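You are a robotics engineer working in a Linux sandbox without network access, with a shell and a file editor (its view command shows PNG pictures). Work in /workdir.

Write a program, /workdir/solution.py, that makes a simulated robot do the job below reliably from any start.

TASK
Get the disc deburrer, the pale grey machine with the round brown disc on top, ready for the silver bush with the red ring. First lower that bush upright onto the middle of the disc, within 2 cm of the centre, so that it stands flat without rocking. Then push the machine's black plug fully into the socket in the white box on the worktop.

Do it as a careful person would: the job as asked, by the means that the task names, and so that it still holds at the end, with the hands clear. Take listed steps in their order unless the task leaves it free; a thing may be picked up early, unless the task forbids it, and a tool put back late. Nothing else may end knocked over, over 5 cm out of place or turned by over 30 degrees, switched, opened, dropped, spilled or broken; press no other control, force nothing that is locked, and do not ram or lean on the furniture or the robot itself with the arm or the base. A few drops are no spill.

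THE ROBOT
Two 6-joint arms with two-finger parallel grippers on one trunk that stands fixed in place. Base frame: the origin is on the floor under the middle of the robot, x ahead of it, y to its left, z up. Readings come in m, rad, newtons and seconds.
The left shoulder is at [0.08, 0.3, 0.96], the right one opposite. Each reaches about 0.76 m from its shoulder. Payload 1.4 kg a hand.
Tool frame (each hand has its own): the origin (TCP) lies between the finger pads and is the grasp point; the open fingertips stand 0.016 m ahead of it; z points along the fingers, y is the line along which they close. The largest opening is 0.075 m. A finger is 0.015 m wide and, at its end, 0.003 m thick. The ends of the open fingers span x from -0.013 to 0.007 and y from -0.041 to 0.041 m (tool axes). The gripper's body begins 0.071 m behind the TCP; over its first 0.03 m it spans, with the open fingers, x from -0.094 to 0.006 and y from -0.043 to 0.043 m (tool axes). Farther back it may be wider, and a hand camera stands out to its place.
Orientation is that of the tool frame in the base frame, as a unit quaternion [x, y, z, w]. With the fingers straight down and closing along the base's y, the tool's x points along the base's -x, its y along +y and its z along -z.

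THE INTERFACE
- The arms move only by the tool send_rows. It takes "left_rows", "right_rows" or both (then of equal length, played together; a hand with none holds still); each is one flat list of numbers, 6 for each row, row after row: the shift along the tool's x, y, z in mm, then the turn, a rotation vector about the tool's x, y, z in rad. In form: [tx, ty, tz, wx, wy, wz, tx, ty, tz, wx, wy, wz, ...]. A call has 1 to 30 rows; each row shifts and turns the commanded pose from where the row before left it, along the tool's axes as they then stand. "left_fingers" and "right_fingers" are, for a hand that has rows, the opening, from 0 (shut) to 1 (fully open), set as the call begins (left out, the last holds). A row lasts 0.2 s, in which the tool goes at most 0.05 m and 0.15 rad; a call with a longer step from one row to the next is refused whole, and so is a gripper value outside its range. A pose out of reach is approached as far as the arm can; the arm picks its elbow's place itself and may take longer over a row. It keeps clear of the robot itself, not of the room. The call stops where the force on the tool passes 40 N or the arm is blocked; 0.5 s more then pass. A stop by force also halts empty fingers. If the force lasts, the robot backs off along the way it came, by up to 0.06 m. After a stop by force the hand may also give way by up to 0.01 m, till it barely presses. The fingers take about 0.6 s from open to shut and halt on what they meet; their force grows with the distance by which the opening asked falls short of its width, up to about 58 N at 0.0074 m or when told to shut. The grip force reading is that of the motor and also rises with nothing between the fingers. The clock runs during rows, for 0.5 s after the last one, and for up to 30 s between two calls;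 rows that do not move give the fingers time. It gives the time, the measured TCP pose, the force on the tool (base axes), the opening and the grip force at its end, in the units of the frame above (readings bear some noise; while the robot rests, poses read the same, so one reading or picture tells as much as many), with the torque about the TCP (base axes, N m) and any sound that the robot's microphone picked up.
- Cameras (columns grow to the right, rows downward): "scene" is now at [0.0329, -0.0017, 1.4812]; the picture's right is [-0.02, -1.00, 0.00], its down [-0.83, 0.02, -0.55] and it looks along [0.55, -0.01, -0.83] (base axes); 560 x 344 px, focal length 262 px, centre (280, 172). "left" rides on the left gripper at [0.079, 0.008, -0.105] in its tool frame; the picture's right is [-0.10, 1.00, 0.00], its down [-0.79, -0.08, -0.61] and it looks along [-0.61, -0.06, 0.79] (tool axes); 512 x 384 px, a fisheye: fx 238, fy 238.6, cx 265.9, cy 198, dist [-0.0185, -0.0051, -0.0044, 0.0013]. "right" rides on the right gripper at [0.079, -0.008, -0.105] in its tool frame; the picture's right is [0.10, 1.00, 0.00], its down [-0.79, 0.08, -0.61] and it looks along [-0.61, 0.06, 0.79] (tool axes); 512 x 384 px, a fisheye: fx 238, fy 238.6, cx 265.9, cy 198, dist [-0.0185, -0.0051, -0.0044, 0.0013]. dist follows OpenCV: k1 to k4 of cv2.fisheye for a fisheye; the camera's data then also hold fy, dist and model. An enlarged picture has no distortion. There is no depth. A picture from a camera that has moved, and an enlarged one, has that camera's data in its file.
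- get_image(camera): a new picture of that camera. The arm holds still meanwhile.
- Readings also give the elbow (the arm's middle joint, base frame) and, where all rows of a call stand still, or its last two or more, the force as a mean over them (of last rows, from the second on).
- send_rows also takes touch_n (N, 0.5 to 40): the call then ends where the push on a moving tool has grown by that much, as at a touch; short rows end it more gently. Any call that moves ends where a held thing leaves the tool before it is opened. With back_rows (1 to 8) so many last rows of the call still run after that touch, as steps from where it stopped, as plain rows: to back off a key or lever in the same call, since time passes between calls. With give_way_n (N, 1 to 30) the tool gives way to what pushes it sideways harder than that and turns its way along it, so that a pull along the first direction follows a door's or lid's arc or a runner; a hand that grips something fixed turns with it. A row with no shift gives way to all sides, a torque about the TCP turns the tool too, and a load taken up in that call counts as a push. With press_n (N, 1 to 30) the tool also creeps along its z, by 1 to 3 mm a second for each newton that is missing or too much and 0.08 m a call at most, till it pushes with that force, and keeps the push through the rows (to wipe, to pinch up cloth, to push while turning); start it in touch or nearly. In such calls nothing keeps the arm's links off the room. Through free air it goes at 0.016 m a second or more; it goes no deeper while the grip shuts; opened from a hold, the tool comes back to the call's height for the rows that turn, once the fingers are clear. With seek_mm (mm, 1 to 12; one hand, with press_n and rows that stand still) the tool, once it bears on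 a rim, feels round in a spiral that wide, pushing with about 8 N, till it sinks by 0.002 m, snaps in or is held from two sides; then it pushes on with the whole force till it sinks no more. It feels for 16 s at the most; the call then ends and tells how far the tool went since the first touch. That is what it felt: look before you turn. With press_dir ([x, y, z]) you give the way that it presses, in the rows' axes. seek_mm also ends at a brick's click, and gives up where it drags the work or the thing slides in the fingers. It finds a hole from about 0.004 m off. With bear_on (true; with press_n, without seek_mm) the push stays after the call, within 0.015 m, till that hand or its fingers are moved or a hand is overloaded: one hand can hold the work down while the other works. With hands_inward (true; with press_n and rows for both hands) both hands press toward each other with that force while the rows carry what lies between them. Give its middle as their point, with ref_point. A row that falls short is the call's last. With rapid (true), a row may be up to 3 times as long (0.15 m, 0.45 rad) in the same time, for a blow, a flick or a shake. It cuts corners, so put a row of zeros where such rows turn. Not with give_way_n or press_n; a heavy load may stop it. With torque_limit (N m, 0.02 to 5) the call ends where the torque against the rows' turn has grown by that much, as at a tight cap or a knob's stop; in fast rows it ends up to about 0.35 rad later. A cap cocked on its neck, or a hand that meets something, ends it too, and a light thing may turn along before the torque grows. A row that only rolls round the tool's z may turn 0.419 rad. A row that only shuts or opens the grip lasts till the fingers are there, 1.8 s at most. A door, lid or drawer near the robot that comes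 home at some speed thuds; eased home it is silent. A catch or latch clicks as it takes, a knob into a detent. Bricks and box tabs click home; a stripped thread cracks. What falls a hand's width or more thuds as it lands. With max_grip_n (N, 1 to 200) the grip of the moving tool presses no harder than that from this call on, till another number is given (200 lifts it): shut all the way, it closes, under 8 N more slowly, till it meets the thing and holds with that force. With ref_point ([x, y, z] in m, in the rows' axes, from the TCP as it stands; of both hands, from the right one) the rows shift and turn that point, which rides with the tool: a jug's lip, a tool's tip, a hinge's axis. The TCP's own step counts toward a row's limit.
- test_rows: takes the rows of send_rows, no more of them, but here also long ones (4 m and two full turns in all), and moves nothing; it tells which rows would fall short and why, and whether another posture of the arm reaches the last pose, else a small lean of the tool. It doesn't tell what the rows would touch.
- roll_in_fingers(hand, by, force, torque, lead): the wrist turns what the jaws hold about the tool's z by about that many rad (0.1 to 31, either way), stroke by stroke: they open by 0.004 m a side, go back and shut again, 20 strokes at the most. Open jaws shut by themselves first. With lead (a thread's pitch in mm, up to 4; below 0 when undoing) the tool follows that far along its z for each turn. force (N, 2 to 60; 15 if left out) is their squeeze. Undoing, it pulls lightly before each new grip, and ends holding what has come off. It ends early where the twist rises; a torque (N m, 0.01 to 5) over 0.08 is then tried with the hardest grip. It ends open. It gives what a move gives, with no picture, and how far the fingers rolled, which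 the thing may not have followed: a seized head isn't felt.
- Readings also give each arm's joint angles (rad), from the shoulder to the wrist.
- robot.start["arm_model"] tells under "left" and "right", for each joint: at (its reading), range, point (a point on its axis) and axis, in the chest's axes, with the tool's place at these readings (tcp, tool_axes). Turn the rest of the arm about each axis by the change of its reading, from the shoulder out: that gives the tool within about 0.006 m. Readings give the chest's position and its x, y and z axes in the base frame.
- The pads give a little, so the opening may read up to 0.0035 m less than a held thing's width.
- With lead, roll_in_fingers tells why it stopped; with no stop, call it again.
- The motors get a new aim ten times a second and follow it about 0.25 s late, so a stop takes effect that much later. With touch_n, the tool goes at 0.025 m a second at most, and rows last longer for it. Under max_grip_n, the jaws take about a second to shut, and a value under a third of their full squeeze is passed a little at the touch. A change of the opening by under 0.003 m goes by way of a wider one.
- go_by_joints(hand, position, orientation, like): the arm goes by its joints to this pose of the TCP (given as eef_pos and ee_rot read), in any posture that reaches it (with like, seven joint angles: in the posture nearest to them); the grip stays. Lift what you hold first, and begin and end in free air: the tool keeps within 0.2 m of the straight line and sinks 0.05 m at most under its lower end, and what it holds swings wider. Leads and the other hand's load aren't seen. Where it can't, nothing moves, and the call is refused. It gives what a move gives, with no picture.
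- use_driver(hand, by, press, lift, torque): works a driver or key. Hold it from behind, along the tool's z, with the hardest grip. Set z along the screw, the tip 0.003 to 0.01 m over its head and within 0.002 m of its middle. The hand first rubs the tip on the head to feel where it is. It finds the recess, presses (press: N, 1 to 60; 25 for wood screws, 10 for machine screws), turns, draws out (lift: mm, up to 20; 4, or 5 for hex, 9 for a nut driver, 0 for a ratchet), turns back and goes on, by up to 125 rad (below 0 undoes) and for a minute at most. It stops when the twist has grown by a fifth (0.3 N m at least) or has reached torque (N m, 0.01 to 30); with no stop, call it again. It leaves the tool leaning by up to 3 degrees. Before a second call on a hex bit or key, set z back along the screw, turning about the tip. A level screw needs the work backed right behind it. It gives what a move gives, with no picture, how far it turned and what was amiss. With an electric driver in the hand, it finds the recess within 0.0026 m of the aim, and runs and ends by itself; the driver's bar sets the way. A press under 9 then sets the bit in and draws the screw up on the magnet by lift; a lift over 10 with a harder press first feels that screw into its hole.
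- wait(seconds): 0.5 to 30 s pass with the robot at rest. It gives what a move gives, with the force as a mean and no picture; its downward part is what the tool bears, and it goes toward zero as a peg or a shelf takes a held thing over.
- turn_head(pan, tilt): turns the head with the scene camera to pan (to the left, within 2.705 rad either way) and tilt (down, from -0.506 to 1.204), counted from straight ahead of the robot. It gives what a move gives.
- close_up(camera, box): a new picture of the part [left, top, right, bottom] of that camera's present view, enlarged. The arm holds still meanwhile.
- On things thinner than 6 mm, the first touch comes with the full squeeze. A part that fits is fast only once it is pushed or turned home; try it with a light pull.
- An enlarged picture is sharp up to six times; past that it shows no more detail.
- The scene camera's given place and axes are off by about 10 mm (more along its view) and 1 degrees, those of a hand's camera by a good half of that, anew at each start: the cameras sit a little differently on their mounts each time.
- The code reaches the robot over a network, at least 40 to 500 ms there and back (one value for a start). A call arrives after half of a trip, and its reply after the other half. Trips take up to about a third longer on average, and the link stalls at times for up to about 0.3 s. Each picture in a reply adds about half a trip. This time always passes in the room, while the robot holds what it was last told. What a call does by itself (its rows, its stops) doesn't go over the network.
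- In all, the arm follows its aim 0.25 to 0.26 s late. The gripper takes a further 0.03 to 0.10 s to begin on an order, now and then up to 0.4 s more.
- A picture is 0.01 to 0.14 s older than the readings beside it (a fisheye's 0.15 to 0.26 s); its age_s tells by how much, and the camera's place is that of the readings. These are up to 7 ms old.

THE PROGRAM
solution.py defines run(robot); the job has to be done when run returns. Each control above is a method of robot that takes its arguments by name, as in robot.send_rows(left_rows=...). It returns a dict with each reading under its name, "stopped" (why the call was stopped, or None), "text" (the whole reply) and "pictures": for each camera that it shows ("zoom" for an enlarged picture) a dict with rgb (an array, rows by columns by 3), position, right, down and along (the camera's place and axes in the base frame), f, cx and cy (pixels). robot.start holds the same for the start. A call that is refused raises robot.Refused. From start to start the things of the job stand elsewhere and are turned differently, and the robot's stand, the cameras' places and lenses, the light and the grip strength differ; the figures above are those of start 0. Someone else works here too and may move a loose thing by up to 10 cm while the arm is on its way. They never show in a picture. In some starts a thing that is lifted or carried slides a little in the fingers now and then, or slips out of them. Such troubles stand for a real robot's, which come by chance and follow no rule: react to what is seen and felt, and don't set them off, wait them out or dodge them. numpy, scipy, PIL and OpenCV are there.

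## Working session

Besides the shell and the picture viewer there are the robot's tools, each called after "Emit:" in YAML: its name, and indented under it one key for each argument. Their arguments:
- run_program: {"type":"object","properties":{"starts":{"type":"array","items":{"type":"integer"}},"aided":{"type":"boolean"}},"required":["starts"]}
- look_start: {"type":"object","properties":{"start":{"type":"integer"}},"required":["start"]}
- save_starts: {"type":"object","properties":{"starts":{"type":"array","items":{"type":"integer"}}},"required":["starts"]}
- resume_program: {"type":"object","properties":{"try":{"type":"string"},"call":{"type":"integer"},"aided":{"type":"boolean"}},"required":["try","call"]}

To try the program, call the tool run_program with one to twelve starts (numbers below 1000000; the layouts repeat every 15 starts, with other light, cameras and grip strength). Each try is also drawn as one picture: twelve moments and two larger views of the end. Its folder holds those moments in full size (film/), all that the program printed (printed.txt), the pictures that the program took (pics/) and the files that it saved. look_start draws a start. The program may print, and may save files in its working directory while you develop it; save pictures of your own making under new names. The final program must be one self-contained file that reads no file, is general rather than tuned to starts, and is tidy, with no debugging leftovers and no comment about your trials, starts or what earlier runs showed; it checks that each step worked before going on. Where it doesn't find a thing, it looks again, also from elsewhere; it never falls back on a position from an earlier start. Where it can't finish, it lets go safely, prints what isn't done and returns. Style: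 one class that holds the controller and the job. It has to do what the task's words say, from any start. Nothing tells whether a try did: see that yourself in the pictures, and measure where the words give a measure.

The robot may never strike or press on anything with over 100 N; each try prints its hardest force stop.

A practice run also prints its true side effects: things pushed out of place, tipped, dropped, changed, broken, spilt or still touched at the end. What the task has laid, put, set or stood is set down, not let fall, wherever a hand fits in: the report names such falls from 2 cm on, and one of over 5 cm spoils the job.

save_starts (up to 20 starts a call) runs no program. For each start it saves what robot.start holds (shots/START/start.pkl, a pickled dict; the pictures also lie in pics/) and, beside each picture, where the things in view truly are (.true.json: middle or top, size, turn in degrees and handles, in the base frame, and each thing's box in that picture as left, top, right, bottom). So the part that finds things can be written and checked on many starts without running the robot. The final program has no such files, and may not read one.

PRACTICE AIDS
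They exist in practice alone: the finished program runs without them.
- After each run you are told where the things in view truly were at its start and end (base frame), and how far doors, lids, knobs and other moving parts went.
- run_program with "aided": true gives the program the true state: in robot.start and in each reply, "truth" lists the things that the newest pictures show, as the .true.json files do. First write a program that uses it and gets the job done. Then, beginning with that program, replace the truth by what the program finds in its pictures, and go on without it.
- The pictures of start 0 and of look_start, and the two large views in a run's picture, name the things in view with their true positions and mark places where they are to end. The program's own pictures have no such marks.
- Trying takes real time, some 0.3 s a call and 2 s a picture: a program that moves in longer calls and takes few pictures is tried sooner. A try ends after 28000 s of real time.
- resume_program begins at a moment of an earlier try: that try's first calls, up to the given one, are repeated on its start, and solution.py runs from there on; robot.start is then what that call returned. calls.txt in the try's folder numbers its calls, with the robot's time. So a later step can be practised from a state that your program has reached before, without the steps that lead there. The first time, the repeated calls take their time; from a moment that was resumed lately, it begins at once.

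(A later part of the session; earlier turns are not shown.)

```bash
cd /workdir/dev; cat p6.py; cat devtail.py; cat exp5.py; cat mk.sh; cat sm.sh
```

```text
    # ------------------------------------------------------------ seeing the plug

    def socket_bearings(self, margin=0.012):
        corners = apply(self.socket, grid((-0.042, 0.042), (-0.042, 0.042), [0]))
        cam = self.hand_view("right", corners, margin)
        cam["screens"] += [cuboid(self.plug, PLUG + 0.002), *self.screens("case")]
        socket = self.bearings("right", cam, find_socket, self.socket, 0.45)
        if socket is not None:
            self.white["right"] = plate_colour(cam, socket)
        return socket is not None

    def plug_views(self, point, span, wide=0.15):
        """Pictures of a point from the right hand and from the head."""
        hand, head, H = self.hand_view("right", point, span), self.head_view(point, wide), self.lever("right", point)[:3]
        hand.update(dull=dullness(hand, self.white["right"]), doubt=H @ self.doubt["right"] @ H.T)
        head.update(dull=dullness(head, self.white["scene"]), screens=hand_solids(self.where("right"), self.width("right")))
        for cam in (hand, head):
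            cam["screens"] += self.screens("socket", "case")
        return hand, head

    def plug_in(self, cams, guesses, sigma, trust, least):
        """Take the plug's pose from the best fit to both pictures, and correct the hand's pose by it. Tells whether it shows."""
        found = find_plug(cams, guesses, sigma, self.plug, trust)[0]
        self.tell(found)  # dev
        if found["score"] < 0.42 or found["worth"] < least:
            return False
        self.plug, self.unsure = found["pose"], found["unsure"]
        share = np.linalg.solve(cams[0]["doubt"] + sightline(cams[0], self.plug), found["shifts"][0])
        self.fault["right"] -= self.doubt["right"] @ self.lever("right", at(self.plug))[:3].T @ share
        return True

    def plug_poses(self, span, step, leans):
        """Poses near the plug's last one: on the worktop with each range of lean, on the socket's box, and in the socket."""
        places, turns = self.surface(at(self.plug), span, step), about(Z, np.arange(0, 180, 15))
        low, plate = places[places[:, 2] < self.table + 0.01], places[np.abs(places[:, 2] - self.socket[2, 3]) < 0.001]
        for lean in leans:
            yield resting(low, leanings(*lean)[:, None] @ turns)
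        yield resting(plate, leanings(*leans[0])[:, None] @ turns)
        yield self.seat(np.arange(0, 0.02, 0.002))

    def plug_candidates(self, cam):
        """The best few fits to one picture, anywhere that the cord reaches."""
        groups = self.plug_poses(0.1, 0.004, [(0, 0), (10, 40), (40, 66), (66, 100)])
        guesses = sum((plug_guesses(cam, poses, 6) for poses in groups), [])
        return [found for found in find_plug([cam], guesses, spread((0.005, 0.005, 0.002), 8), self.plug, 0)[:10] if found["score"]]

    def locate_plug(self):
        """Search for the plug with the hand aside: in the picture of one camera, and for the distance in that of the other."""
        centre = at(self.socket) + [0.06, -0.01, 0]
        for place, azimuth, first in (([-0.03, -0.14, 0.11], 60, 1), ([0.03, -0.13, 0.11], 75, 0), ([-0.08, -0.1, 0.14], 35, 0),
                                      ([0.0, -0.18, 0.07], 65, 1)):
            self.go("right", self.reachable("right", hand_pose(at(self.socket) + place, azimuth, 45), margin=0.25))
            self.tag = 'aside'  # dev
            if not self.socket_bearings(0.05):
                self.plug = self.seat(0.01)       # it may be hiding the holes
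                continue
            self.plug = pose(centre)
            self.tag = 'head'  # dev
            wide = self.plug_views(centre, 0.11, 0.3)[first]
            fits = self.plug_candidates(wide)
            if fits:
                self.tell(fits[0])  # dev
                self.tag = 'head2'  # dev
                cams = self.plug_views(at(fits[0]["pose"]), 0.07, 0.2)
                guesses = [found["pose"] for found in fits] + deepened(wide, cams[1 - first], fits, 0.06)
                if self.plug_in(cams, guesses, spread(0.005, 8), 0, 15):
                    self.draped = draped_side(cams[1], self.plug) * (tilt(self.plug) < 15)
                    return
        raise RuntimeError("the plug is not to be seen")

    def plug_at_hand(self, span):
        """Look for the plug near its last place."""
        self.socket_bearings()
        cams, offsets = self.plug_views(at(self.plug), 0.035 + span), np.arange(-0.008, 0.009, 0.002)
        near = moved(self.plug, grid(offsets, offsets) @ cams[0]["pose"][:3, :2].T)
        guesses = sum((plug_guesses(cams[0], poses, 6) for poses in [near, *self.plug_poses(span, 0.004, [(0, 45)])]), [])
        return self.plug_in(cams, guesses, spread(0.002, 6), 6, 9)

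    def plug_in_fingers(self):
        """Find how the plug lies in the fingers. It is most apt to have swung between them."""
        self.plug = self.where("right") @ self.plug_held
        self.socket_bearings()
        here, held = self.where("right"), moved(self.plug_held, -self.plug_held[1, 3] * Y)
        offsets, swings, skews = np.arange(-0.012, 0.013, 0.003), np.radians(np.arange(-30, 31, 10)), np.radians([-14, 0, 14])
        poses = here @ moved(held, grid(offsets, [-0.002, 0.002], offsets)[:, None], grid(skews, swings, skews)).reshape(-1, 4, 4)
        self.plug = here @ self.plug_held
        cams = self.plug_views(at(self.plug) - 0.005 * Z, 0.045)
        if not (self.holds_plug() and self.plug_in(cams, sum((plug_guesses(cam, poses, 8, [0]) for cam in cams), []), spread(0.004, 5), 7, 11)):
            return False
        self.say('held', _mm(twist(self.plug_held, inv(self.where("right")) @ self.plug)), self.width('right'))  # dev
        self.plug_held = inv(self.where("right")) @ self.plug
        return True

    def pins(self, known=()):
        """Where the plug's pins end, from the middle of the socket, given that they end at zero on the known axes."""
        tips, known = apply(self.plug, -PINS * Z) - at(self.socket), list(known)
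        return tips - self.unsure[:, known] @ inv(self.unsure[np.ix_(known, known)]) @ tips[known]

    def sunk(self):
        """How deep the pins are in the socket."""
        shift = self.pins((0, 1)) - self.pins()
        agrees = shift @ inv(self.unsure + 0.0012 ** 2 * np.eye(3)) @ shift < 12
        return -self.pins((0, 1))[2] * (agrees and tilt(self.plug) < 18 and abs(self.cord_heading(self.plug)) < 15)

    # ------------------------------------------------------------ planning a grip on the plug

    def cord_heading(self, plug):
        """How far a plug is turned from its seat, counted the way that does not wind the cord round it."""
        return (heading(-levelled(plug)[..., :3, 1] @ axes(self.socket)) + 140) % 360 - 140

    def seat(self, depth=0.0):
        """The plug's pose on the middle of the socket, with the cord leaving to the back and the pins so deep."""
        return self.socket @ pose(np.multiply.outer(PINS - depth, Z), about(Z, 90))

    def ledges(self):
        """Poses in which the plug can be left for a new grip, and what speaks against each. Its pins hook over the worktop's edge
        against the cord's pull, best when it lies square to the edge with its nose hanging down."""
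        along, spin, droop = grid((0.07, 0.086), (-8, 2, 14), (6, 26)).T
        edge = pose(np.outer(along, X) + [0, self.edge, -0.039], about(Z, 180 + spin) @ about(-X, droop))
        return self.socket @ edge @ pose(np.outer(0.007 + 0.00028 * droop, Y) + PLUG[2] * Z), ((spin + 3) / 13) ** 2 + (26 - droop) / 20

    def misfit(self, plugs, held, degrees):
        """What speaks against giving a plug that is held like this these poses: how far askew it has to be, want of room,
        and a hand that would have to turn the wrong way round."""
        hands = self.reachable("right", plugs @ inv(held), apply(held, -PINS * Z))
        askew = twist(plugs, hands @ held) / spread(0.005, degrees)
        azimuth = azimuth_of(hands) + self.cord_heading(self.plug) - self.cord_heading(plugs)
        return (askew ** 2).sum(-1) + self.crowding(hands, breadth(held) + 0.004) + 50 * (np.abs(azimuth) > 180)

    def seating(self, held):
        return self.misfit(self.seat(0.006), held, (7, 7, 4))

    def resting(self, held):
        ledges, cost = self.ledges()
        return self.misfit(ledges[:, None], held, 12) + cost[:, None]

    def plan_plug(self):
        """Choose a grip that the hand can take where the plug is, and keep into the socket or else to the worktop's edge.
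        The fingers may come a little askew: the plug turns to them as they shut. Gives the hand's pose and its opening."""
        grips, kind, cost = plug_grips(self.draped)
        use = (self.plug @ grips)[:, 2, 2] < -0.1
        grips, kind, cost = grips[use], kind[use], cost[use]
        lean = np.degrees(np.arctan2(-grips[:, 2, 0], -grips[:, 2, 2]))
        direct = self.seating(inv(grips)) + ((lean - 35) / np.where(lean > 35, 24, 60)) ** 2
        sequel = np.minimum(direct, self.resting(inv(grips)).min(0) + self.detour)
        k, yaw, roll = grid(np.flatnonzero(sequel < sequel.min() + 12), np.arange(-18, 19, 6), np.arange(-15, 16, 5)).T
        swivel, rolled = np.array(GRIPS)[kind[k], :2].T
        later = sequel[k] + (yaw / np.where(swivel % 180 == 0, 18, np.where(swivel % 90 == 0, 12, 1))) ** 2
        later += (roll / np.where((swivel % 90 == 0) & (rolled == 0), 16, 9)) ** 2
        use = np.argsort(later + cost[k])[:30000]
        k, later = k[use], later[use]
        skews = pose(0 * Z, about(Z, yaw[use]) @ turn(np.radians(roll[use])[:, None] * (about(Z, swivel[use]) @ Y)))
        hands = self.plug @ skews @ grips[k]
        for margin, slack in ((0.07, 0.04), (0.25, 0.09)):
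            later += (norm(twist(hands, self.reachable("right", hands, margin=margin)), axis=1) / slack) ** 2
        later += 0.2 * norm(twist(self.where("right"), hands)[:, 3:], axis=1) + self.repetition(hands)
        later += np.exp((heading(at(self.plug) - at(self.machine)) + 15 - azimuth_of(hands)) / 8)     # or its camera swings at the bush
        use = np.argsort(later + cost[k] + np.sqrt(self.crowding(hands, breadth(inv(hands) @ self.plug) + 0.008)))[:300]
        shifts, spare = pose(grid(np.arange(-0.006, 0.007, 0.002), [0], np.arange(-0.004, 0.005, 0.002))), np.arange(0.007, 0.021, 0.003)
        hands, k = hands[use, None] @ shifts, k[use]
        pads = np.array([pad_cost(inv(self.plug) @ hand, GRIPS[n], self.draped) for hand, n in zip(hands, kind[k])])
        openings = np.minimum(breadth(inv(hands) @ self.plug)[..., None] + spare, FULL)
        total = (later[use, None] + pads + (norm(at(shifts), axis=1) / 0.015) ** 2)[..., None] + 2 * np.exp(-spare / 0.005)
        total += self.crowding(hands[:, :, None], openings)
        best = np.unravel_index(total.argmin(), total.shape)
        grip, self.plug_held = hands[best[:2]], inv(grips[k[best[0]]] @ shifts[best[1]])
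        slants = np.linspace(0, 0.6, 7)
        ways = unit(Z - grip[:3, 1] * grip[2, 1]) + np.outer(slants, np.cross(Z, grip[:3, 1]))
        path = moved(grip, np.geomspace(0.005, 0.06, 6)[:, None, None] * ways)
        hindrance = self.crowding(path, openings[best]) + snag_cost(inv(self.plug) @ path, GRIPS[kind[k[best[0]]]], self.draped)
        self.way_in = ways[np.argmin(hindrance.sum(0) + slants)]
        n = k[best[0]]; sk = np.degrees(twist(inv(self.plug_held), inv(self.plug) @ grip)[3:]); self.say('plan e %.0f kind %s lean %.0f yaw %.0f roll %.0f az %.0f open %.0f slant %.1f gap %.1f pads %.1f %s %.1f cost %.2f' % (self.cord_heading(self.plug), GRIPS[kind[n]][:2], lean[n], sk[2], sk[:2] @ (about(Z, GRIPS[kind[n]][0]) @ Y)[:2], (heading(grip[:3, 1]) + 90) % 360 - 180, openings[best] * 1000, norm(self.way_in[:2]), 1000 * clearance(grip, openings[best], self.boxes.values()), pads[best[:2]], 'seat' if direct[n] == sequel[n] else 'ledge', sequel[n], total.min()), _mm(at(inv(self.plug_held))), loud=True)  # dev
        return grip, openings[best]

    # ------------------------------------------------------------ the plug (right hand)

    def before(self, grip, way, margin):
        """The pose so far short of a grip on the plug."""
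        return self.reachable("right", moved(grip, way * self.way_in), margin=margin)

    def take_plug(self):
        """Grip and lift the plug. Tells whether the fingers hold it."""
        grip, opening = self.plan_plug()
        for _ in range(3):
            here, planned, hover = self.where("right"), grip, self.before(grip, 0.05, 0.25)
            above = moved(here, max(0, hover[2, 3] - here[2, 3]) * Z)
            self.go("right", self.reachable("right", above, margin=0.25), hover, opening=opening)
            self.settle("right", hover, (0.003, 0.003, 0.006), 2)
            self.tag = 'hover'  # dev
            if not self.plug_at_hand(0.024):
                return False
            grip, opening = self.plan_plug()
            if norm(twist(planned, grip) / spread(0.02, 20)) < 1:
                break
        self.tried.append(grip)
        self.fingers("right", opening)
        self.settle("right", self.before(grip, 0.025, 0.18), (0.002, 0.002, 0.004), 3)
        self.plug_stood = self.plug
        self.tag = 'low'  # dev
        if not self.plug_at_hand(0.008) or norm(twist(self.plug_stood, self.plug) / spread(0.01, 15)) > 1:
            return False
        grip = moved(grip, at(self.plug) - at(self.plug_stood))
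        self.settle("right", self.before(grip, 0.012, 0.1), (0.0015, 0.0015, 0.004), 4)
        self.settle("right", self.before(grip, 0, 0.05), (0.0015, 0.0015, 0.002), 4)
        if norm(at(self.where("right")) - at(grip)) > 0.006:
            self.say('short', _mm(at(self.where("right")) - at(grip)), self.true(), loud=True); self.snap(self.hand_view("right", at(self.plug), 0.05), 'at')  # dev
            return False
        self.say('at', _mm(at(self.where("right")) - at(grip)), self.true(), loud=True); self.snap(self.hand_view("right", at(self.plug), 0.05), 'at')  # dev
        self.fingers("right", 0)
        self.say('width %.1f for %.1f' % (1000 * self.width("right"), 1000 * breadth(self.plug_held)), self.true(), loud=True)  # dev
        if not self.holds_plug():
            return False
        self.tag = 'lifted'  # dev
        self.go("right", self.before(grip, 0.05, 0.2), speed=0.06)
        self.plug_in_fingers()
        return self.holds_plug()

    def holds_plug(self):
        return 0.03 < self.width("right") < 0.061

    def holding(self, plug):
        """The hand's pose that gives the held plug this pose, or as nearly as the arm can."""
        return self.reachable("right", plug @ inv(self.plug_held), apply(self.plug_held, -PINS * Z), 0.08)

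    def aloft(self, plug):
        """A pose of the plug above this one, where the cord hangs free of the socket's box and is not yet taut."""
        plug = moved(plug, (self.socket[2, 3] + PINS + 0.035 - plug[2, 3]) * Z)
        cord = apply(plug, -0.033 * Y) - apply(self.machine, CORD_ROOT)
        return moved(plug, -unit(cord) * max(0, norm(cord) - CORD))

    def hold_at(self, goal, within, tries):
        """Bring the held plug's pins to a pose."""
        self.settle("right", self.holding(goal), within, tries, apply(self.plug_held, -PINS * Z), 0.06)

    def carry_plug(self, goal, way):
        """Take the held plug up, round and across, and down along a way to a little short of a pose."""
        start, end = self.where("right") @ self.plug_held, moved(goal, 0.02 * way)
        share, spin = np.linspace(0, 1, 4), self.cord_heading(goal) - self.cord_heading(start)
        path = pose(at(start) + np.outer(share ** 2, at(goal) + 0.05 * way - at(start)), about(Z, share * spin) @ axes(levelled(start)))
        self.go("right", *[self.holding(self.aloft(P)) for P in path], self.holding(end), speed=0.1)
        if self.holds_plug():
            self.hold_at(moved(goal, 0.012 * way), (0.003, 0.003, 0.005), 3)

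    def put_plug(self):
        """Put the held plug into the socket, or else down: at the worktop's edge for a better grip, or where it stood."""
        direct, rests = self.seating(self.plug_held[None])[0], self.resting(self.plug_held[None])[:, 0]
        self.say('seating %.2f resting %.2f' % (direct, rests.min()), loud=True)  # dev
        if direct < min(10, rests.min() + self.detour + 1):
            self.carry_plug(self.seat(), Z)
            self.tag = 'over'  # dev
            if self.plug_in_fingers() and self.insert():
                return
        if self.holds_plug():
            rests, self.detour = self.resting(self.plug_held[None])[:, 0], self.detour + 3
            goal, way = (self.ledges()[0][rests.argmin()], unit(Z - 0.3 * self.socket[:3, 1])) if rests.min() < 8 else (self.plug_stood, self.way_in)
            self.carry_plug(goal, way)
            self.tag = 'ledge'  # dev
            self.plug_in_fingers()
            self.hold_at(moved(goal, 0.002 * Z), (0.003, 0.003, 0.003), 3)
            self.say('stand', self.true(), loud=True)  # dev

    def push(self):
        """Press the held plug down, with a little twist to and fro unless the arm is at full stretch; ease off and look.
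        Tells whether it is still held."""
        if self.exert("right", -10, speed=0.05) and self.joints("right")[2] > 0.65:
            pins = pose(apply(self.read("right") @ self.plug_held, -PINS * Z))
            self.glide("right", pins @ pose(0 * Z, about(Z, np.array([5, -5, 0]))) @ inv(pins) @ self.aim["right"], 0.05)
        self.ease("right")
        self.tag = 'pushed'  # dev
        seen = self.plug_in_fingers()
        self.say('pushed', _mm(self.pins()), 'sunk %.1f' % (1000 * self.sunk()), 'elbow %.2f' % self.joints('right')[2], self.true(), loud=True)  # dev
        return seen

    def insert(self):
        """Lower the pins onto the holes and push; where they miss, draw them over the plate toward the holes.
        Tells whether they are in."""
        for _ in range(3):
            self.hold_at(moved(self.seat(), 0.005 * Z), (0.0015, 0.0015, 0.003), 4)
            self.tag = 'aim'  # dev
            if not (self.plug_in_fingers() or self.plug_in_fingers()):
                return False
            self.hold_at(moved(self.seat(), 0.003 * Z), (0.001, 0.001, 0.003), 5)
            self.say('aimed', _mm(apply(self.where('right') @ self.plug_held, -PINS * Z) - at(self.socket)), self.true(), loud=True)  # dev
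            self.glide("right", [moved(self.aim["right"], -0.005 * Z)], 0.02)
            self.exert("right", -4, speed=0.05)
            for _ in range(4):
                self.hold_at(self.seat(), 0.0015, 6)
                self.say('slid', _mm(apply(self.where('right') @ self.plug_held, -PINS * Z) - at(self.socket)), self.true(), loud=True)  # dev
                if not self.push() or 0.0015 < self.sunk() < 0.004 and not self.push():
                    return False
                if self.sunk() > 0.003:
                    return True
            self.exert("right", 0)
            self.glide("right", [moved(self.aim["right"], 0.006 * Z)], 0.03)
        return False

    def press_home(self, force):
        """Push on the plug's back with the shut fingertips, gently at first and then briefly with this force."""
        tip, top = np.array([0.005, 0, 0.016]), apply(self.seat(self.sunk()), 0.012 * Z)
        azimuth, lean = grid(np.arange(-20, 41, 5), np.arange(10, 60, 5)).T
        poses = hand_pose(top, azimuth, lean) @ pose(-tip)
        goal = poses[np.argmin(self.strain("right", poses, 0.0) + (lean / 70) ** 2)]
        self.go("right", moved(goal, 0.025 * Z), speed=0.08, opening=0)
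        self.settle("right", moved(goal, 0.01 * Z), (0.003, 0.003, 0.005), 2, tip)
        self.socket_bearings()
        self.settle("right", moved(goal, 0.003 * Z), (0.0015, 0.0015, 0.004), 4, tip)
        self.glide("right", [moved(self.aim["right"], -0.006 * Z)], 0.03)
        if self.exert("right", -8) and self.exert("right", -16):
            self.say('tip', _mm(apply(self.where('right'), tip) - at(self.socket)), self.true(), loud=True)  # dev
            if (np.abs(apply(self.where("right"), tip) - at(self.socket)) < (0.011, 0.011, 0.037)).all():
                self.exert("right", -force, speed=0.24)
            self.say('pressed', self.now['right_ft_force'], _mm(apply(self.where('right'), tip) - at(self.socket)), self.true(), loud=True)  # dev
        self.force["right"] = 0.0
        self.go("right", self.reachable("right", moved(goal, 0.04 * Z)), speed=0.2)
        if norm(at(self.aim["right"]) - at(self.read("right"))) > 0.025:       # the robot has dropped some of the lead by itself
            self.aim["right"] = self.read("right")

    def step_back(self):
        """Let go of the plug, rise clear of it and see where it is."""
        self.fingers("right", min(FULL, max(0.05, self.width("right") + 0.014)))
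        self.say('open', self.true(), loud=True)  # dev
        self.force["right"], here, seated = 0.0, self.where("right"), self.sunk() > 0.002
        self.go("right", self.reachable("right", raised(here, max(0.01, self.socket[2, 3] + 0.075 - here[2, 3])), margin=0.2), speed=0.1)
        if seated:
            self.go("right", self.reachable("right", hand_pose(at(self.socket) + [-0.01, 0, 0.08], 10, 35), margin=0.2), speed=0.1, opening=0.06)
            self.tag = 'left'  # dev
        if not (seated and self.plug_at_hand(0.008) and self.sunk() > 0.002):
            self.locate_plug()

    def plug_up(self):
        self.calibrate("right", -1)
        self.locate_plug()
        forces = [42, 38, 32]
        for _ in range(9):
            if self.sunk() > 0.002 and forces:
                self.press_home(forces.pop())
            elif self.take_plug():
                self.put_plug()
            self.step_back()
            self.say('sunk %.1f' % (1000 * self.sunk()), self.true(), loud=True)  # dev
            if self.sunk() > (0.015 if self.snapped else 0.018):
                self.say('DONE', self.true(), loud=True)  # dev
                return
        raise RuntimeError("the plug is not in its socket")

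    def work(self):
        self.survey()
        self.stand_bush()
        self.park("left")
        self.plug_up()
        self.park("right")


# ================= dev only
import pickle as _pk, time as _tm
np.set_printoptions(precision=1, suppress=True, linewidth=170)
_LOG = []
BUSH = 'red-ringed short bush'
_PICS = []
def _mm(t): return np.round(t * [1000, 1000, 1000, 57.3, 57.3, 57.3][:len(t)], 1)
_camera = camera
def camera(p):
    c = _camera(p); c['raw'] = p['rgb']; return c
_fit = fit
def _logged(name):
    f = globals()[name]
    def g(cams, *a, **k):
        r = f(cams, *a, **k)
        for n, cam in enumerate(cams if isinstance(cams, (list, tuple)) else [cams]):
            if not any(cam['raw'] is p for p in _PICS): _PICS.append(cam['raw'])
            o = r[0] if isinstance(r, list) else r
            if isinstance(r, list) and o['pose'] is not None: o = dict(o, pose=moved(o['pose'], o['shifts'][n]), joint=o['pose'])
            _LOG.append(dict(fn=name, pic=[cam['raw'] is p for p in _PICS].index(True), cam={k: cam[k] for k in ('pose', 'f', 'centre', 'screens', 'white', 'doubt') if k in cam}, view=n, white=dict(_JOB[0].white), views=len(cams) if isinstance(cams, (list, tuple)) else 1,
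                         args=[x if not (isinstance(x, np.ndarray) and x.size > 200000) else None for x in a], kw=k, out=o, t=_JOB[0].now['time_s'], truth=_JOB[0].now.get('truth'), tag=_JOB[0].tag,
                         hand=(_JOB[0].where('right'), _JOB[0].width('right')), socket=getattr(_JOB[0], 'socket', None)))
        return r
    globals()[name] = g
for _n in ('find_socket', 'find_machine', 'find_bush', 'find_plug', 'find_held_plug'):
    if _n in globals(): _logged(_n)
_JOB = [None]
class Dev(Job):
    tag = ''
    def __init__(s, robot):
        _JOB[0] = s; s.lines = []; s.moves = []; super().__init__(robot)
    def say(s, *a, loud=False):
        line = '%3d %5.1f ' % (s.robot.n, s.now['time_s']) + ' '.join(str(x) for x in a)
        s.lines.append(('*' if loud else ' ') + line)
        if loud and globals().get('LOUD'): print(line)
    def send(s, hand, aims, opening=None, **o):
        if s.now['time_s'] > globals().get('CAP', 760): raise RuntimeError('dev time cap')
        ok = super().send(hand, aims, opening, **o)
        s.moves.append((hand, s.aim[hand], s.read(hand), s.where(hand), s.joints(hand), s.now[hand + '_ft_force'], s.width(hand), s.now['time_s']))
        if not ok or 'hear' in s.now['text'] or 'sound' in s.now['text']: s.say('SEND', hand, ok, str(s.now['stopped'])[:85], [l[:90] for l in s.now['text'].split('\n') if 'reach' in l or 'sound' in l or 'hear' in l], loud=True)
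        return ok
    def settle(s, hand, goal, *a, **k):
        n = len(s.moves); ok = super().settle(hand, goal, *a, **k)
        s.say('settle', hand, '%.1f' % (1000 * ok), len(s.moves) - n, _mm(twist(goal, s.where(hand))), 'lead', _mm(twist(s.read(hand), s.aim[hand])))
        return ok
    def bearings(s, hand, cam, finder, known, least):
        b = s.where(hand); ok = super().bearings(hand, cam, finder, known, least)
        s.say('bearings', hand, ok is not None, '%.2f %.2f' % (_LOG[-1]['out']['score'], _LOG[-1]['out']['shown']), _mm(twist(b, s.where(hand))))
        return ok
    def tell(s, found, tag=None):
        if found['score']:
            P = found['pose']
            s.say('plug %s %.2f %.2f w%.0f' % (tag or s.tag, found['score'], found['shown'], found.get('worth', 0)), _mm(apply(P, -0.0103 * Z) - at(s.socket)), 'yaw %.0f tilt %.0f' % (heading(P[:3, 0]), tilt(P)), s.true())
    def true(s, name='disc deburrer plug'):
        T = {t['name']: t for t in s.now.get('truth', [])}
        if name in T:
            ref = s.T0['socket' if 'plug' in name else 'abrasive disc']['centre']; t = T[name]
            return 'TRUE %s yaw %s tilt %s' % (np.round((np.array(t['centre']) - [ref[0], ref[1], 0.909 if 'plug' in name else 0.87]) * 1000), t.get('yaw'), t.get('tilt'))
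        return ''
    def close_up(s, name, low, high, size):
        low, high = np.clip(low, 0, size - 20), np.clip(high, 20, size)
        r = s.robot.close_up(camera=name, box=[int(v) for v in np.r_[low, np.maximum(high, low + 20)]])
        if 'truth' in r: s.now['truth'] = r['truth']
        return camera(r['pictures']['zoom'])
    def snap(s, cam, tag):
        _PICS.append(cam['raw']); _LOG.append(dict(fn='snap', pic=len(_PICS) - 1, cam={k: cam[k] for k in ('pose', 'f', 'centre', 'screens')}, args=[], kw={}, out=None, t=s.now['time_s'], truth=s.now.get('truth'), tag=tag))
    def dump(s):
        state = {k: v for k, v in s.__dict__.items() if k not in ('robot', 'now')}
        _pk.dump(dict(log=_LOG, pics=_PICS, state=state), open('log.pkl', 'wb'))
        open('lines.txt', 'w').write('\n'.join(s.lines) + '\n')
import copy as _cp
class _Counted:
    def __init__(s, robot): s.r = robot; s.n = 0; s.start = robot.start; s.Refused = robot.Refused; s.shots = {}
    def __getattr__(s, name):
        f = getattr(s.r, name)
        def g(**k):
            if _JOB[0] is not None:
                s.shots[s.n] = _cp.deepcopy({k: v for k, v in _JOB[0].__dict__.items() if k not in ('robot', 'now', 'lines', 'moves', 'wide', 'fisheye', 'calibrate', 'plan_plug', 'holds_plug')})
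            s.n += 1
            return f(**k)
        return g
def run(robot):
    robot = _Counted(robot)
    if 'RESUME' in globals():
        old = _pk.load(open('/workdir/runs/%s/log.pkl' % RESUME[0], 'rb'))
        job = Dev.__new__(Dev); job.__dict__.update(old['state']); job.__dict__.update(old['state'].get('shots', {}).get(RESUME[1], {}))
        job.robot, job.now, job.lines, job.moves = robot, dict(old['state'].get('last', {}), **robot.start), [], []; _JOB[0] = job; job.shots = None; job.last = None
        robot.n = RESUME[1]
    else:
        job = Dev(robot)
        job.T0 = {t['name']: t for t in robot.start.get('truth', [])}
    try:
        main(job)
    except RuntimeError as e:
        job.say('GAVE UP', e, loud=True); print(e)
    except Exception as e:
        import traceback; tb = traceback.extract_tb(e.__traceback__)
        job.say('CRASH', repr(e), [(t.name, t.lineno) for t in tb[-4:]], loud=True); print('CRASH', repr(e))
    finally:
        job.shots = robot.shots; job.last = {k: v for k, v in job.now.items() if k != 'pictures'}
        job.dump()
def main(job):
    job.work()
#!/bin/bash
# usage: mk.sh < "def main(job)" : dev build
cd /workdir/dev; cat p1.py p2.py p3.py p4.py $(ls p5.py p6.py 2>/dev/null) devtail.py - > /workdir/solution.py; python3 -m py_compile /workdir/solution.py
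#!/bin/bash
# sm.sh RUN [starts] : loud lines
r=$1; shift; for d in $(if [ $# = 0 ]; then ls -dv /workdir/runs/${r}_start*; else for s in "$@"; do echo /workdir/runs/${r}_start$s; done; fi); do echo "== $(basename $d)"; grep '^\*' $d/lines.txt | sed -E 's/^\* *//; s/ +/ /g; s/\[ /[/g; s/\.0 / /g; s/\. / /g; s/\.\]/]/g; s/stopped in row [0-9]+ \([a-z]+ hand\): //; s/SEND //; s/TRUE/T/; s/^([0-9]+) [0-9.]+ /\1 /; s/ gap .* cost/ cost/; s/ \(hand on something outside\); the c//' | cut -c1-${W:-125}; done
```

```bash
cd /workdir/dev; W=150 bash sm.sh 077 71 86 101 41
```

```text
== 077_start71
13 bush from head [-79.3 225.3 -97 ] T [-86 219 29] yaw 3 tilt 0
13 plan bush 0.32 [np.float64(0.025), np.int64(0), np.int64(55)]
30 bush width 33.9 T [-86 219 29] yaw 3 tilt 0
33 in hand [-3.9 0.5 1.1 -0.1 2.1 0.1] 0.0339 T [-81 218 156] yaw 3 tilt 2
39 in hand [1 -0.3 -0.2 -0.1 0.6 0.1] 0.0339 T [-5 -10 156] yaw 1 tilt 2
45 low T [-1 -3 131] yaw 1 tilt 2
49 down [-0.9 0.8 0.3 0.2 0.5 -0.4] T [-1 -1 125] yaw 0 tilt 1
55 bush from head [1 -1.2 0.3] T [0 -1 125] yaw 0 tilt 0
68 plan e 121 kind (-53, 0) lean 55 yaw -0 roll 5 az 68 open 71 slant 0.3 cost 3.76 [5.7 4.3 8.9]
75 plan e 122 kind (-53, 0) lean 55 yaw -0 roll 5 az 68 open 74 slant 0.5 cost 3.27 [5.3 4 14.1]
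88 at [-1.3 0.2 -2.3] T [109 26 -18] yaw -148 tilt 0
91 width 52.5 for 52.8 T [114 34 -17] yaw -147 tilt 2
96 seating 0.49 resting 5.64
116 aimed [9.3 5.5 0.3] T [2 10 22] yaw 91 tilt 7
118 slid [8.4 6 -1.4] T [2 10 22] yaw 91 tilt 8
125 pushed [11.3 9.2 -0.4] sunk 0 elbow 0.84 T [5 11 22] yaw 91 tilt 9
131 slid [4.7 2.2 -1 ] T [2 7 22] yaw 91 tilt 7
138 pushed [9.6 6.1 -0.4] sunk 0 elbow 0.78 T [6 7 22] yaw 92 tilt 7
144 slid [4.6 2.2 -0.7] T [4 5 22] yaw 91 tilt 7
151 pushed [10.5 5.3 -0.5] sunk 0 elbow 0.77 T [7 6 21] yaw 92 tilt 8
157 slid [5.9 3 -0.6] T [5 4 22] yaw 91 tilt 9
164 pushed [13.2 4.7 -0.3] sunk -0 elbow 0.81 T [9 5 21] yaw 92 tilt 9
178 aimed [7.3 5.4 0.7] T [3 6 22] yaw 88 tilt 11
180 slid [7 5.7 -0.5] T [3 6 21] yaw 89 tilt 12
187 pushed [14.2 6.1 0 ] sunk 0 elbow 0.91 T [9 6 21] yaw 89 tilt 13
191 slid [7.7 4.1 -0.1] T [6 5 22] yaw 86 tilt 12
193 right False the arm was blocked; the commanded pose is now the me []
198 pushed [15.5 9 0.5] sunk 0 elbow 0.86 T [11 8 22] yaw 87 tilt 14
204 slid [4.2 2.4 0 ] T [3 4 22] yaw 88 tilt 10
206 right False the arm was blocked; the commanded pose is now the me []
211 pushed [13.3 9.1 0.2] sunk 0 elbow 0.82 T [9 8 22] yaw 88 tilt 12
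217 slid [4.2 2.6 -0.7] T [3 4 22] yaw 88 tilt 10
218 right False the arm was blocked; the commanded pose is now the mea []
223 pushed [13.4 10.2 0.2] sunk 0 elbow 0.83 T [9 9 22] yaw 88 tilt 12
238 aimed [4.3 3.4 1 ] T [2 3 22] yaw 90 tilt 8
242 slid [3.5 3.2 -0.9] T [2 3 22] yaw 90 tilt 9
244 right False the arm was blocked; the commanded pose is now the me []
249 pushed [13.5 8.7 -0.1] sunk 0 elbow 0.88 T [9 7 21] yaw 89 tilt 13
255 right False the arm was blocked; the commanded pose is now the mea []
255 slid [17.2 10.1 2.7] T [11 8 23] yaw 89 tilt 13
262 pushed [16.6 8.9 0.6] sunk 0 elbow 0.86 T [11 7 21] yaw 88 tilt 14
267 right False the arm was blocked; the commanded pose is now the mea []
268 slid [10.3 5.9 1.6] T [7 5 22] yaw 90 tilt 7
274 pushed [9.9 6.1 -0.8] sunk -0 elbow 0.57 T [7 5 21] yaw 90 tilt 8
280 slid [5.3 3.2 -0.6] T [4 3 21] yaw 90 tilt 11
281 right False the arm was blocked; the commanded pose is now the mea []
286 pushed [13.8 8.9 -0.1] sunk 0 elbow 0.87 T [9 8 22] yaw 90 tilt 13
300 stand T [75 -47 -19] yaw 164 tilt 40
301 open T [87 -68 -29] yaw 90 tilt 113
309 sunk 0 T [83 -70 -32] yaw 95 tilt 98
309 plan e -17 kind (48, 0) lean 100 yaw 0 roll -0 az 13 open 72 slant 0.4 cost 20.28 [-5.7 5.1 -6.3]
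317 plan e -18 kind (48, 0) lean 100 yaw 0 roll -0 az 12 open 72 slant 0.4 cost 20.16 [-5.7 5.1 -6.3]
327 at [-0 -1.1 1.3] T [84 -71 -35] yaw 90 tilt 104
330 width 39.7 for 53 T [94 -71 -44] yaw 93 tilt 113
335 seating 1.21 resting 130.27
361 stand T [93 -56 -12] yaw 103 tilt 116
362 open T [75 -79 -59] yaw 28 tilt 101
391 GAVE UP the plug is not to be seen
== 077_start86
13 bush from head [-88.3 218.6 -97.4] T [-86 219 29] yaw 3 tilt 0
13 plan bush 0.33 [np.float64(0.025), np.int64(0), np.int64(55)]
30 bush width 34.1 T [-86 221 29] yaw 3 tilt 0
33 in hand [-2.1 0.7 2 0.5 4.1 -0.1] 0.034 T [-80 220 155] yaw 3 tilt 2
39 in hand [0.9 -0.3 -0.1 -0.3 -1 0.1] 0.034 T [-6 -10 153] yaw 3 tilt 3
44 low T [-1 -2 127] yaw 3 tilt 2
49 down [-1.9 2.3 -0.4 0.1 0.8 -0.5] T [-2 -1 125] yaw 2 tilt 2
55 bush from head [-0.1 -0.5 -0.5] T [-2 0 125] yaw 2 tilt 0
68 plan e 122 kind (-53, 0) lean 55 yaw -0 roll 5 az 69 open 74 slant 0.3 cost 3.20 [5.7 4.3 12.9]
75 plan e 122 kind (-53, 0) lean 50 yaw -0 roll 5 az 70 open 74 slant 0.4 cost 3.04 [5 3.7 12.4]
88 short [-2.9 -0.2 -9.5] T [109 26 -18] yaw -148 tilt 0
91 open T [109 26 -18] yaw -148 tilt 0
99 sunk -0 T [109 26 -18] yaw -148 tilt 0
99 plan e 122 kind (-53, 0) lean 55 yaw -0 roll 5 az 69 open 74 slant 0.4 cost 3.87 [5.3 4 14.1]
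106 plan e 122 kind (-53, 0) lean 55 yaw -0 roll 5 az 70 open 74 slant 0.4 cost 3.76 [5.3 4 14.1]
117 at [1.1 -0.4 1.4] T [109 26 -18] yaw -148 tilt 0
120 width 53 for 52.8 T [110 26 -17] yaw -147 tilt 1
125 seating 0.40 resting 6.56
141 aimed [14.1 7.7 1.8] T [12 3 22] yaw 91 tilt 14
143 slid [13 9.2 1.4] T [13 0 22] yaw 91 tilt 28
150 pushed [10.1 13.6 2 ] sunk -0 elbow 0.84 T [13 0 22] yaw 88 tilt 44
161 stand T [98 -43 -17] yaw -175 tilt 46
162 open T [103 -47 -19] yaw 179 tilt 60
177 sunk 0 T [78 -22 -23] yaw 176 tilt 45
177 plan e 86 kind (-48, 0) lean 40 yaw -0 roll 0 az 49 open 66 slant 0.5 cost 2.18 [3.8 3.5 15.9]
184 plan e 86 kind (-48, 0) lean 40 yaw -0 roll 0 az 49 open 66 slant 0.5 cost 1.96 [3.8 3.5 15.9]
193 short [11.7 -10.7 29.4] T [78 -22 -23] yaw 176 tilt 45
196 open T [78 -22 -23] yaw 176 tilt 45
211 sunk 0 T [78 -22 -23] yaw 176 tilt 45
211 plan e 82 kind (0, 0) lean 20 yaw 0 roll 5 az 80 open 47 slant 0.6 cost 1.98 [-0 10.9 11.4]
218 plan e 86 kind (-48, 0) lean 25 yaw -0 roll 0 az 48 open 66 slant 0.5 cost 2.70 [2.6 2.3 18.1]
226 plan e 86 kind (-48, 0) lean 25 yaw -0 roll 0 az 48 open 66 slant 0.5 cost 2.61 [2.6 2.3 18.1]
238 short [5.4 -2.5 9.4] T [75 -2 -23] yaw -152 tilt 45
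241 open T [75 0 -23] yaw -151 tilt 45
256 sunk -0 T [81 -8 -21] yaw 175 tilt 59
256 plan e 86 kind (-41, 0) lean 30 yaw 0 roll -0 az 63 open 63 slant 0.6 cost 3.30 [2.1 2.4 14.1]
264 plan e 85 kind (-41, 0) lean 30 yaw 0 roll -0 az 62 open 63 slant 0.6 cost 3.00 [1.4 1.7 12.4]
271 short [19.4 -14.5 52.2] T [81 -8 -21] yaw 175 tilt 59
274 open T [81 -8 -21] yaw 175 tilt 59
289 sunk -0 T [81 -8 -21] yaw 175 tilt 59
289 plan e 86 kind (-41, 0) lean 25 yaw -0 roll 0 az 64 open 63 slant 0.6 cost 3.86 [2.3 2.6 14.1]
289 GAVE UP dev time cap
== 077_start101
13 bush from head [-85.4 220.4 -97 ] T [-86 219 29] yaw 3 tilt 0
13 plan bush 0.32 [np.float64(0.025), np.int64(0), np.int64(55)]
31 bush width 34 T [-86 219 29] yaw 3 tilt 0
32 left False the held thing left the tool; the commanded pose is no []
32 failed 0 T [-72 267 18] yaw -14 tilt 90
38 bush from head [-77.3 240.5 -80.9] T [-72 267 18] yaw -14 tilt 90
38 plan righting 3.76 [np.float64(86.3109876813753), np.int64(10), np.int64(10), np.int64(-20)]
38 plan turning 2.16 [np.float64(40.310987681375295), np.int64(-36), np.int64(55), np.int64(0)]
58 turning 0.0469 T [-72 267 17] yaw -15 tilt 90
60 turned 0.0469 T [-17 142 18] yaw -60 tilt 90
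60 failed 0.0469 T [-17 142 18] yaw -60 tilt 90
66 bush from head [-41.6 129.2 -80.3] T [-18 143 18] yaw -60 tilt 90
66 plan righting 0.74 [np.float64(30.641359003279383), np.int64(0), np.int64(40), np.int64(0)]
66 plan turning 2.25 [np.float64(-11.358640996720617), np.int64(-42), np.int64(45), np.int64(0)]
91 arc 25 0.0256 T [-27 141 27] yaw -46 tilt 66
95 arc 45 0.0256 T [-38 134 31] yaw -42 tilt 55
98 arc 62 0.0256 T [-47 130 33] yaw -37 tilt 42
102 arc 76 0.0256 T [-51 124 33] yaw -33 tilt 23
106 arc 88 0.0256 T [-55 122 32] yaw -31 tilt 16
106 failed 0.0256 T [-55 122 32] yaw -31 tilt 16
113 bush from head [-63.7 118.9 -97.4] T [-65 118 29] yaw -27 tilt 0
113 plan bush 0.49 [np.float64(0.025), np.int64(-65), np.int64(50)]
128 bush width 34 T [-64 119 29] yaw -26 tilt 0
129 left False the held thing left the tool; the commanded pose is no []
129 failed 0 T [-66 121 29] yaw -13 tilt 0
135 bush from head [-64.6 122.3 -97.6] T [-66 121 29] yaw -13 tilt 0
135 plan bush 0.54 [np.float64(0.025), np.int64(-55), np.int64(50)]
151 bush width 33.8 T [-65 122 29] yaw -13 tilt 0
152 left False the held thing left the tool; the commanded pose is no []
152 failed 0 T [-67 125 29] yaw -28 tilt 0
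158 bush from head [-65.4 125.9 -97.7] T [-67 125 29] yaw -28 tilt 0
158 plan bush 0.44 [np.float64(0.025), np.int64(-45), np.int64(55)]
173 bush width 34 T [-67 125 29] yaw -28 tilt 0
176 in hand [-1.6 2.7 0.1 4.6 3.5 0.1] 0.034 T [-60 123 149] yaw -28 tilt 2
182 in hand [-0.2 -0.3 -0.6 -1.1 -0.8 -0 ] 0.0338 T [-5 -7 160] yaw -28 tilt 5
187 low T [0 -1 132] yaw -30 tilt 4
191 down [-2.5 1.6 -0.1 0.6 1.2 0.1] T [-2 1 126] yaw -30 tilt 3
197 bush from head [-0.9 -1 -0.1] T [-2 -1 125] yaw -30 tilt 0
210 plan e 122 kind (-53, 0) lean 55 yaw -0 roll 5 az 68 open 74 slant 0.3 cost 3.34 [5.7 4.3 12.9]
217 plan e 122 kind (-53, 0) lean 55 yaw -0 roll 5 az 69 open 74 slant 0.3 cost 3.26 [5.7 4.3 12.9]
233 at [-0.4 0.2 2.2] T [109 26 -18] yaw -148 tilt 0
236 width 53 for 52.8 T [112 28 -17] yaw -148 tilt 1
241 seating 0.50 resting 4.71
257 aimed [11.9 7.5 0.3] T [10 7 22] yaw 92 tilt 8
259 slid [11.7 8.4 -1.5] T [10 7 21] yaw 92 tilt 9
266 pushed [16.9 11.5 0.2] sunk 0 elbow 0.75 T [15 10 21] yaw 92 tilt 11
280 stand T [80 -48 -18] yaw -176 tilt 9
281 open T [100 -40 -18] yaw -169 tilt 54
296 sunk 0 T [73 -22 -23] yaw -178 tilt 47
296 plan e 93 kind (-48, 0) lean 45 yaw -0 roll -0 az 56 open 66 slant 0.6 cost 2.39 [3.7 3.3 14 ]
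303 plan e 93 kind (-48, 0) lean 45 yaw -0 roll -0 az 55 open 69 slant 0.5 cost 2.09 [4.7 4.3 15.4]
310 short [16.4 -10.6 47.4] T [73 -22 -23] yaw -178 tilt 47
312 open T [73 -22 -23] yaw -178 tilt 47
327 sunk -0 T [73 -22 -23] yaw -178 tilt 47
327 plan e 99 kind (-48, 0) lean 25 yaw -0 roll 5 az 67 open 65 slant 0.6 cost 7.56 [-1.4 -1.2 8.2]
335 plan e 94 kind (-48, 0) lean 30 yaw 0 roll 5 az 60 open 65 slant 0.6 cost 3.83 [0.4 0.3 13.4]
343 short [15.4 -6.2 39 ] T [73 -22 -23] yaw -178 tilt 47
345 open T [73 -22 -23] yaw -178 tilt 47
345 GAVE UP dev time cap
== 077_start41
13 bush from head [-81.9 222.8 -97.5] T [-86 219 29] yaw 3 tilt 0
13 plan bush 0.32 [np.float64(0.025), np.int64(0), np.int64(55)]
32 bush width 34 T [-86 218 29] yaw 2 tilt 0
33 left False the held thing left the tool; the commanded pose is no []
33 failed 0 T [-92 223 29] yaw 5 tilt 0
39 bush from head [-87.7 226.3 -97.4] T [-92 223 29] yaw 5 tilt 0
39 plan bush 0.32 [np.float64(0.025), np.int64(0), np.int64(55)]
55 bush width 34 T [-91 223 29] yaw 5 tilt 0
56 left False the held thing left the tool; the commanded pose is no ['heard: thud, thud, thud']
56 failed 0 T [-375 303 -852] yaw -124 tilt 90
76 GAVE UP the bush is not to be seen
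```

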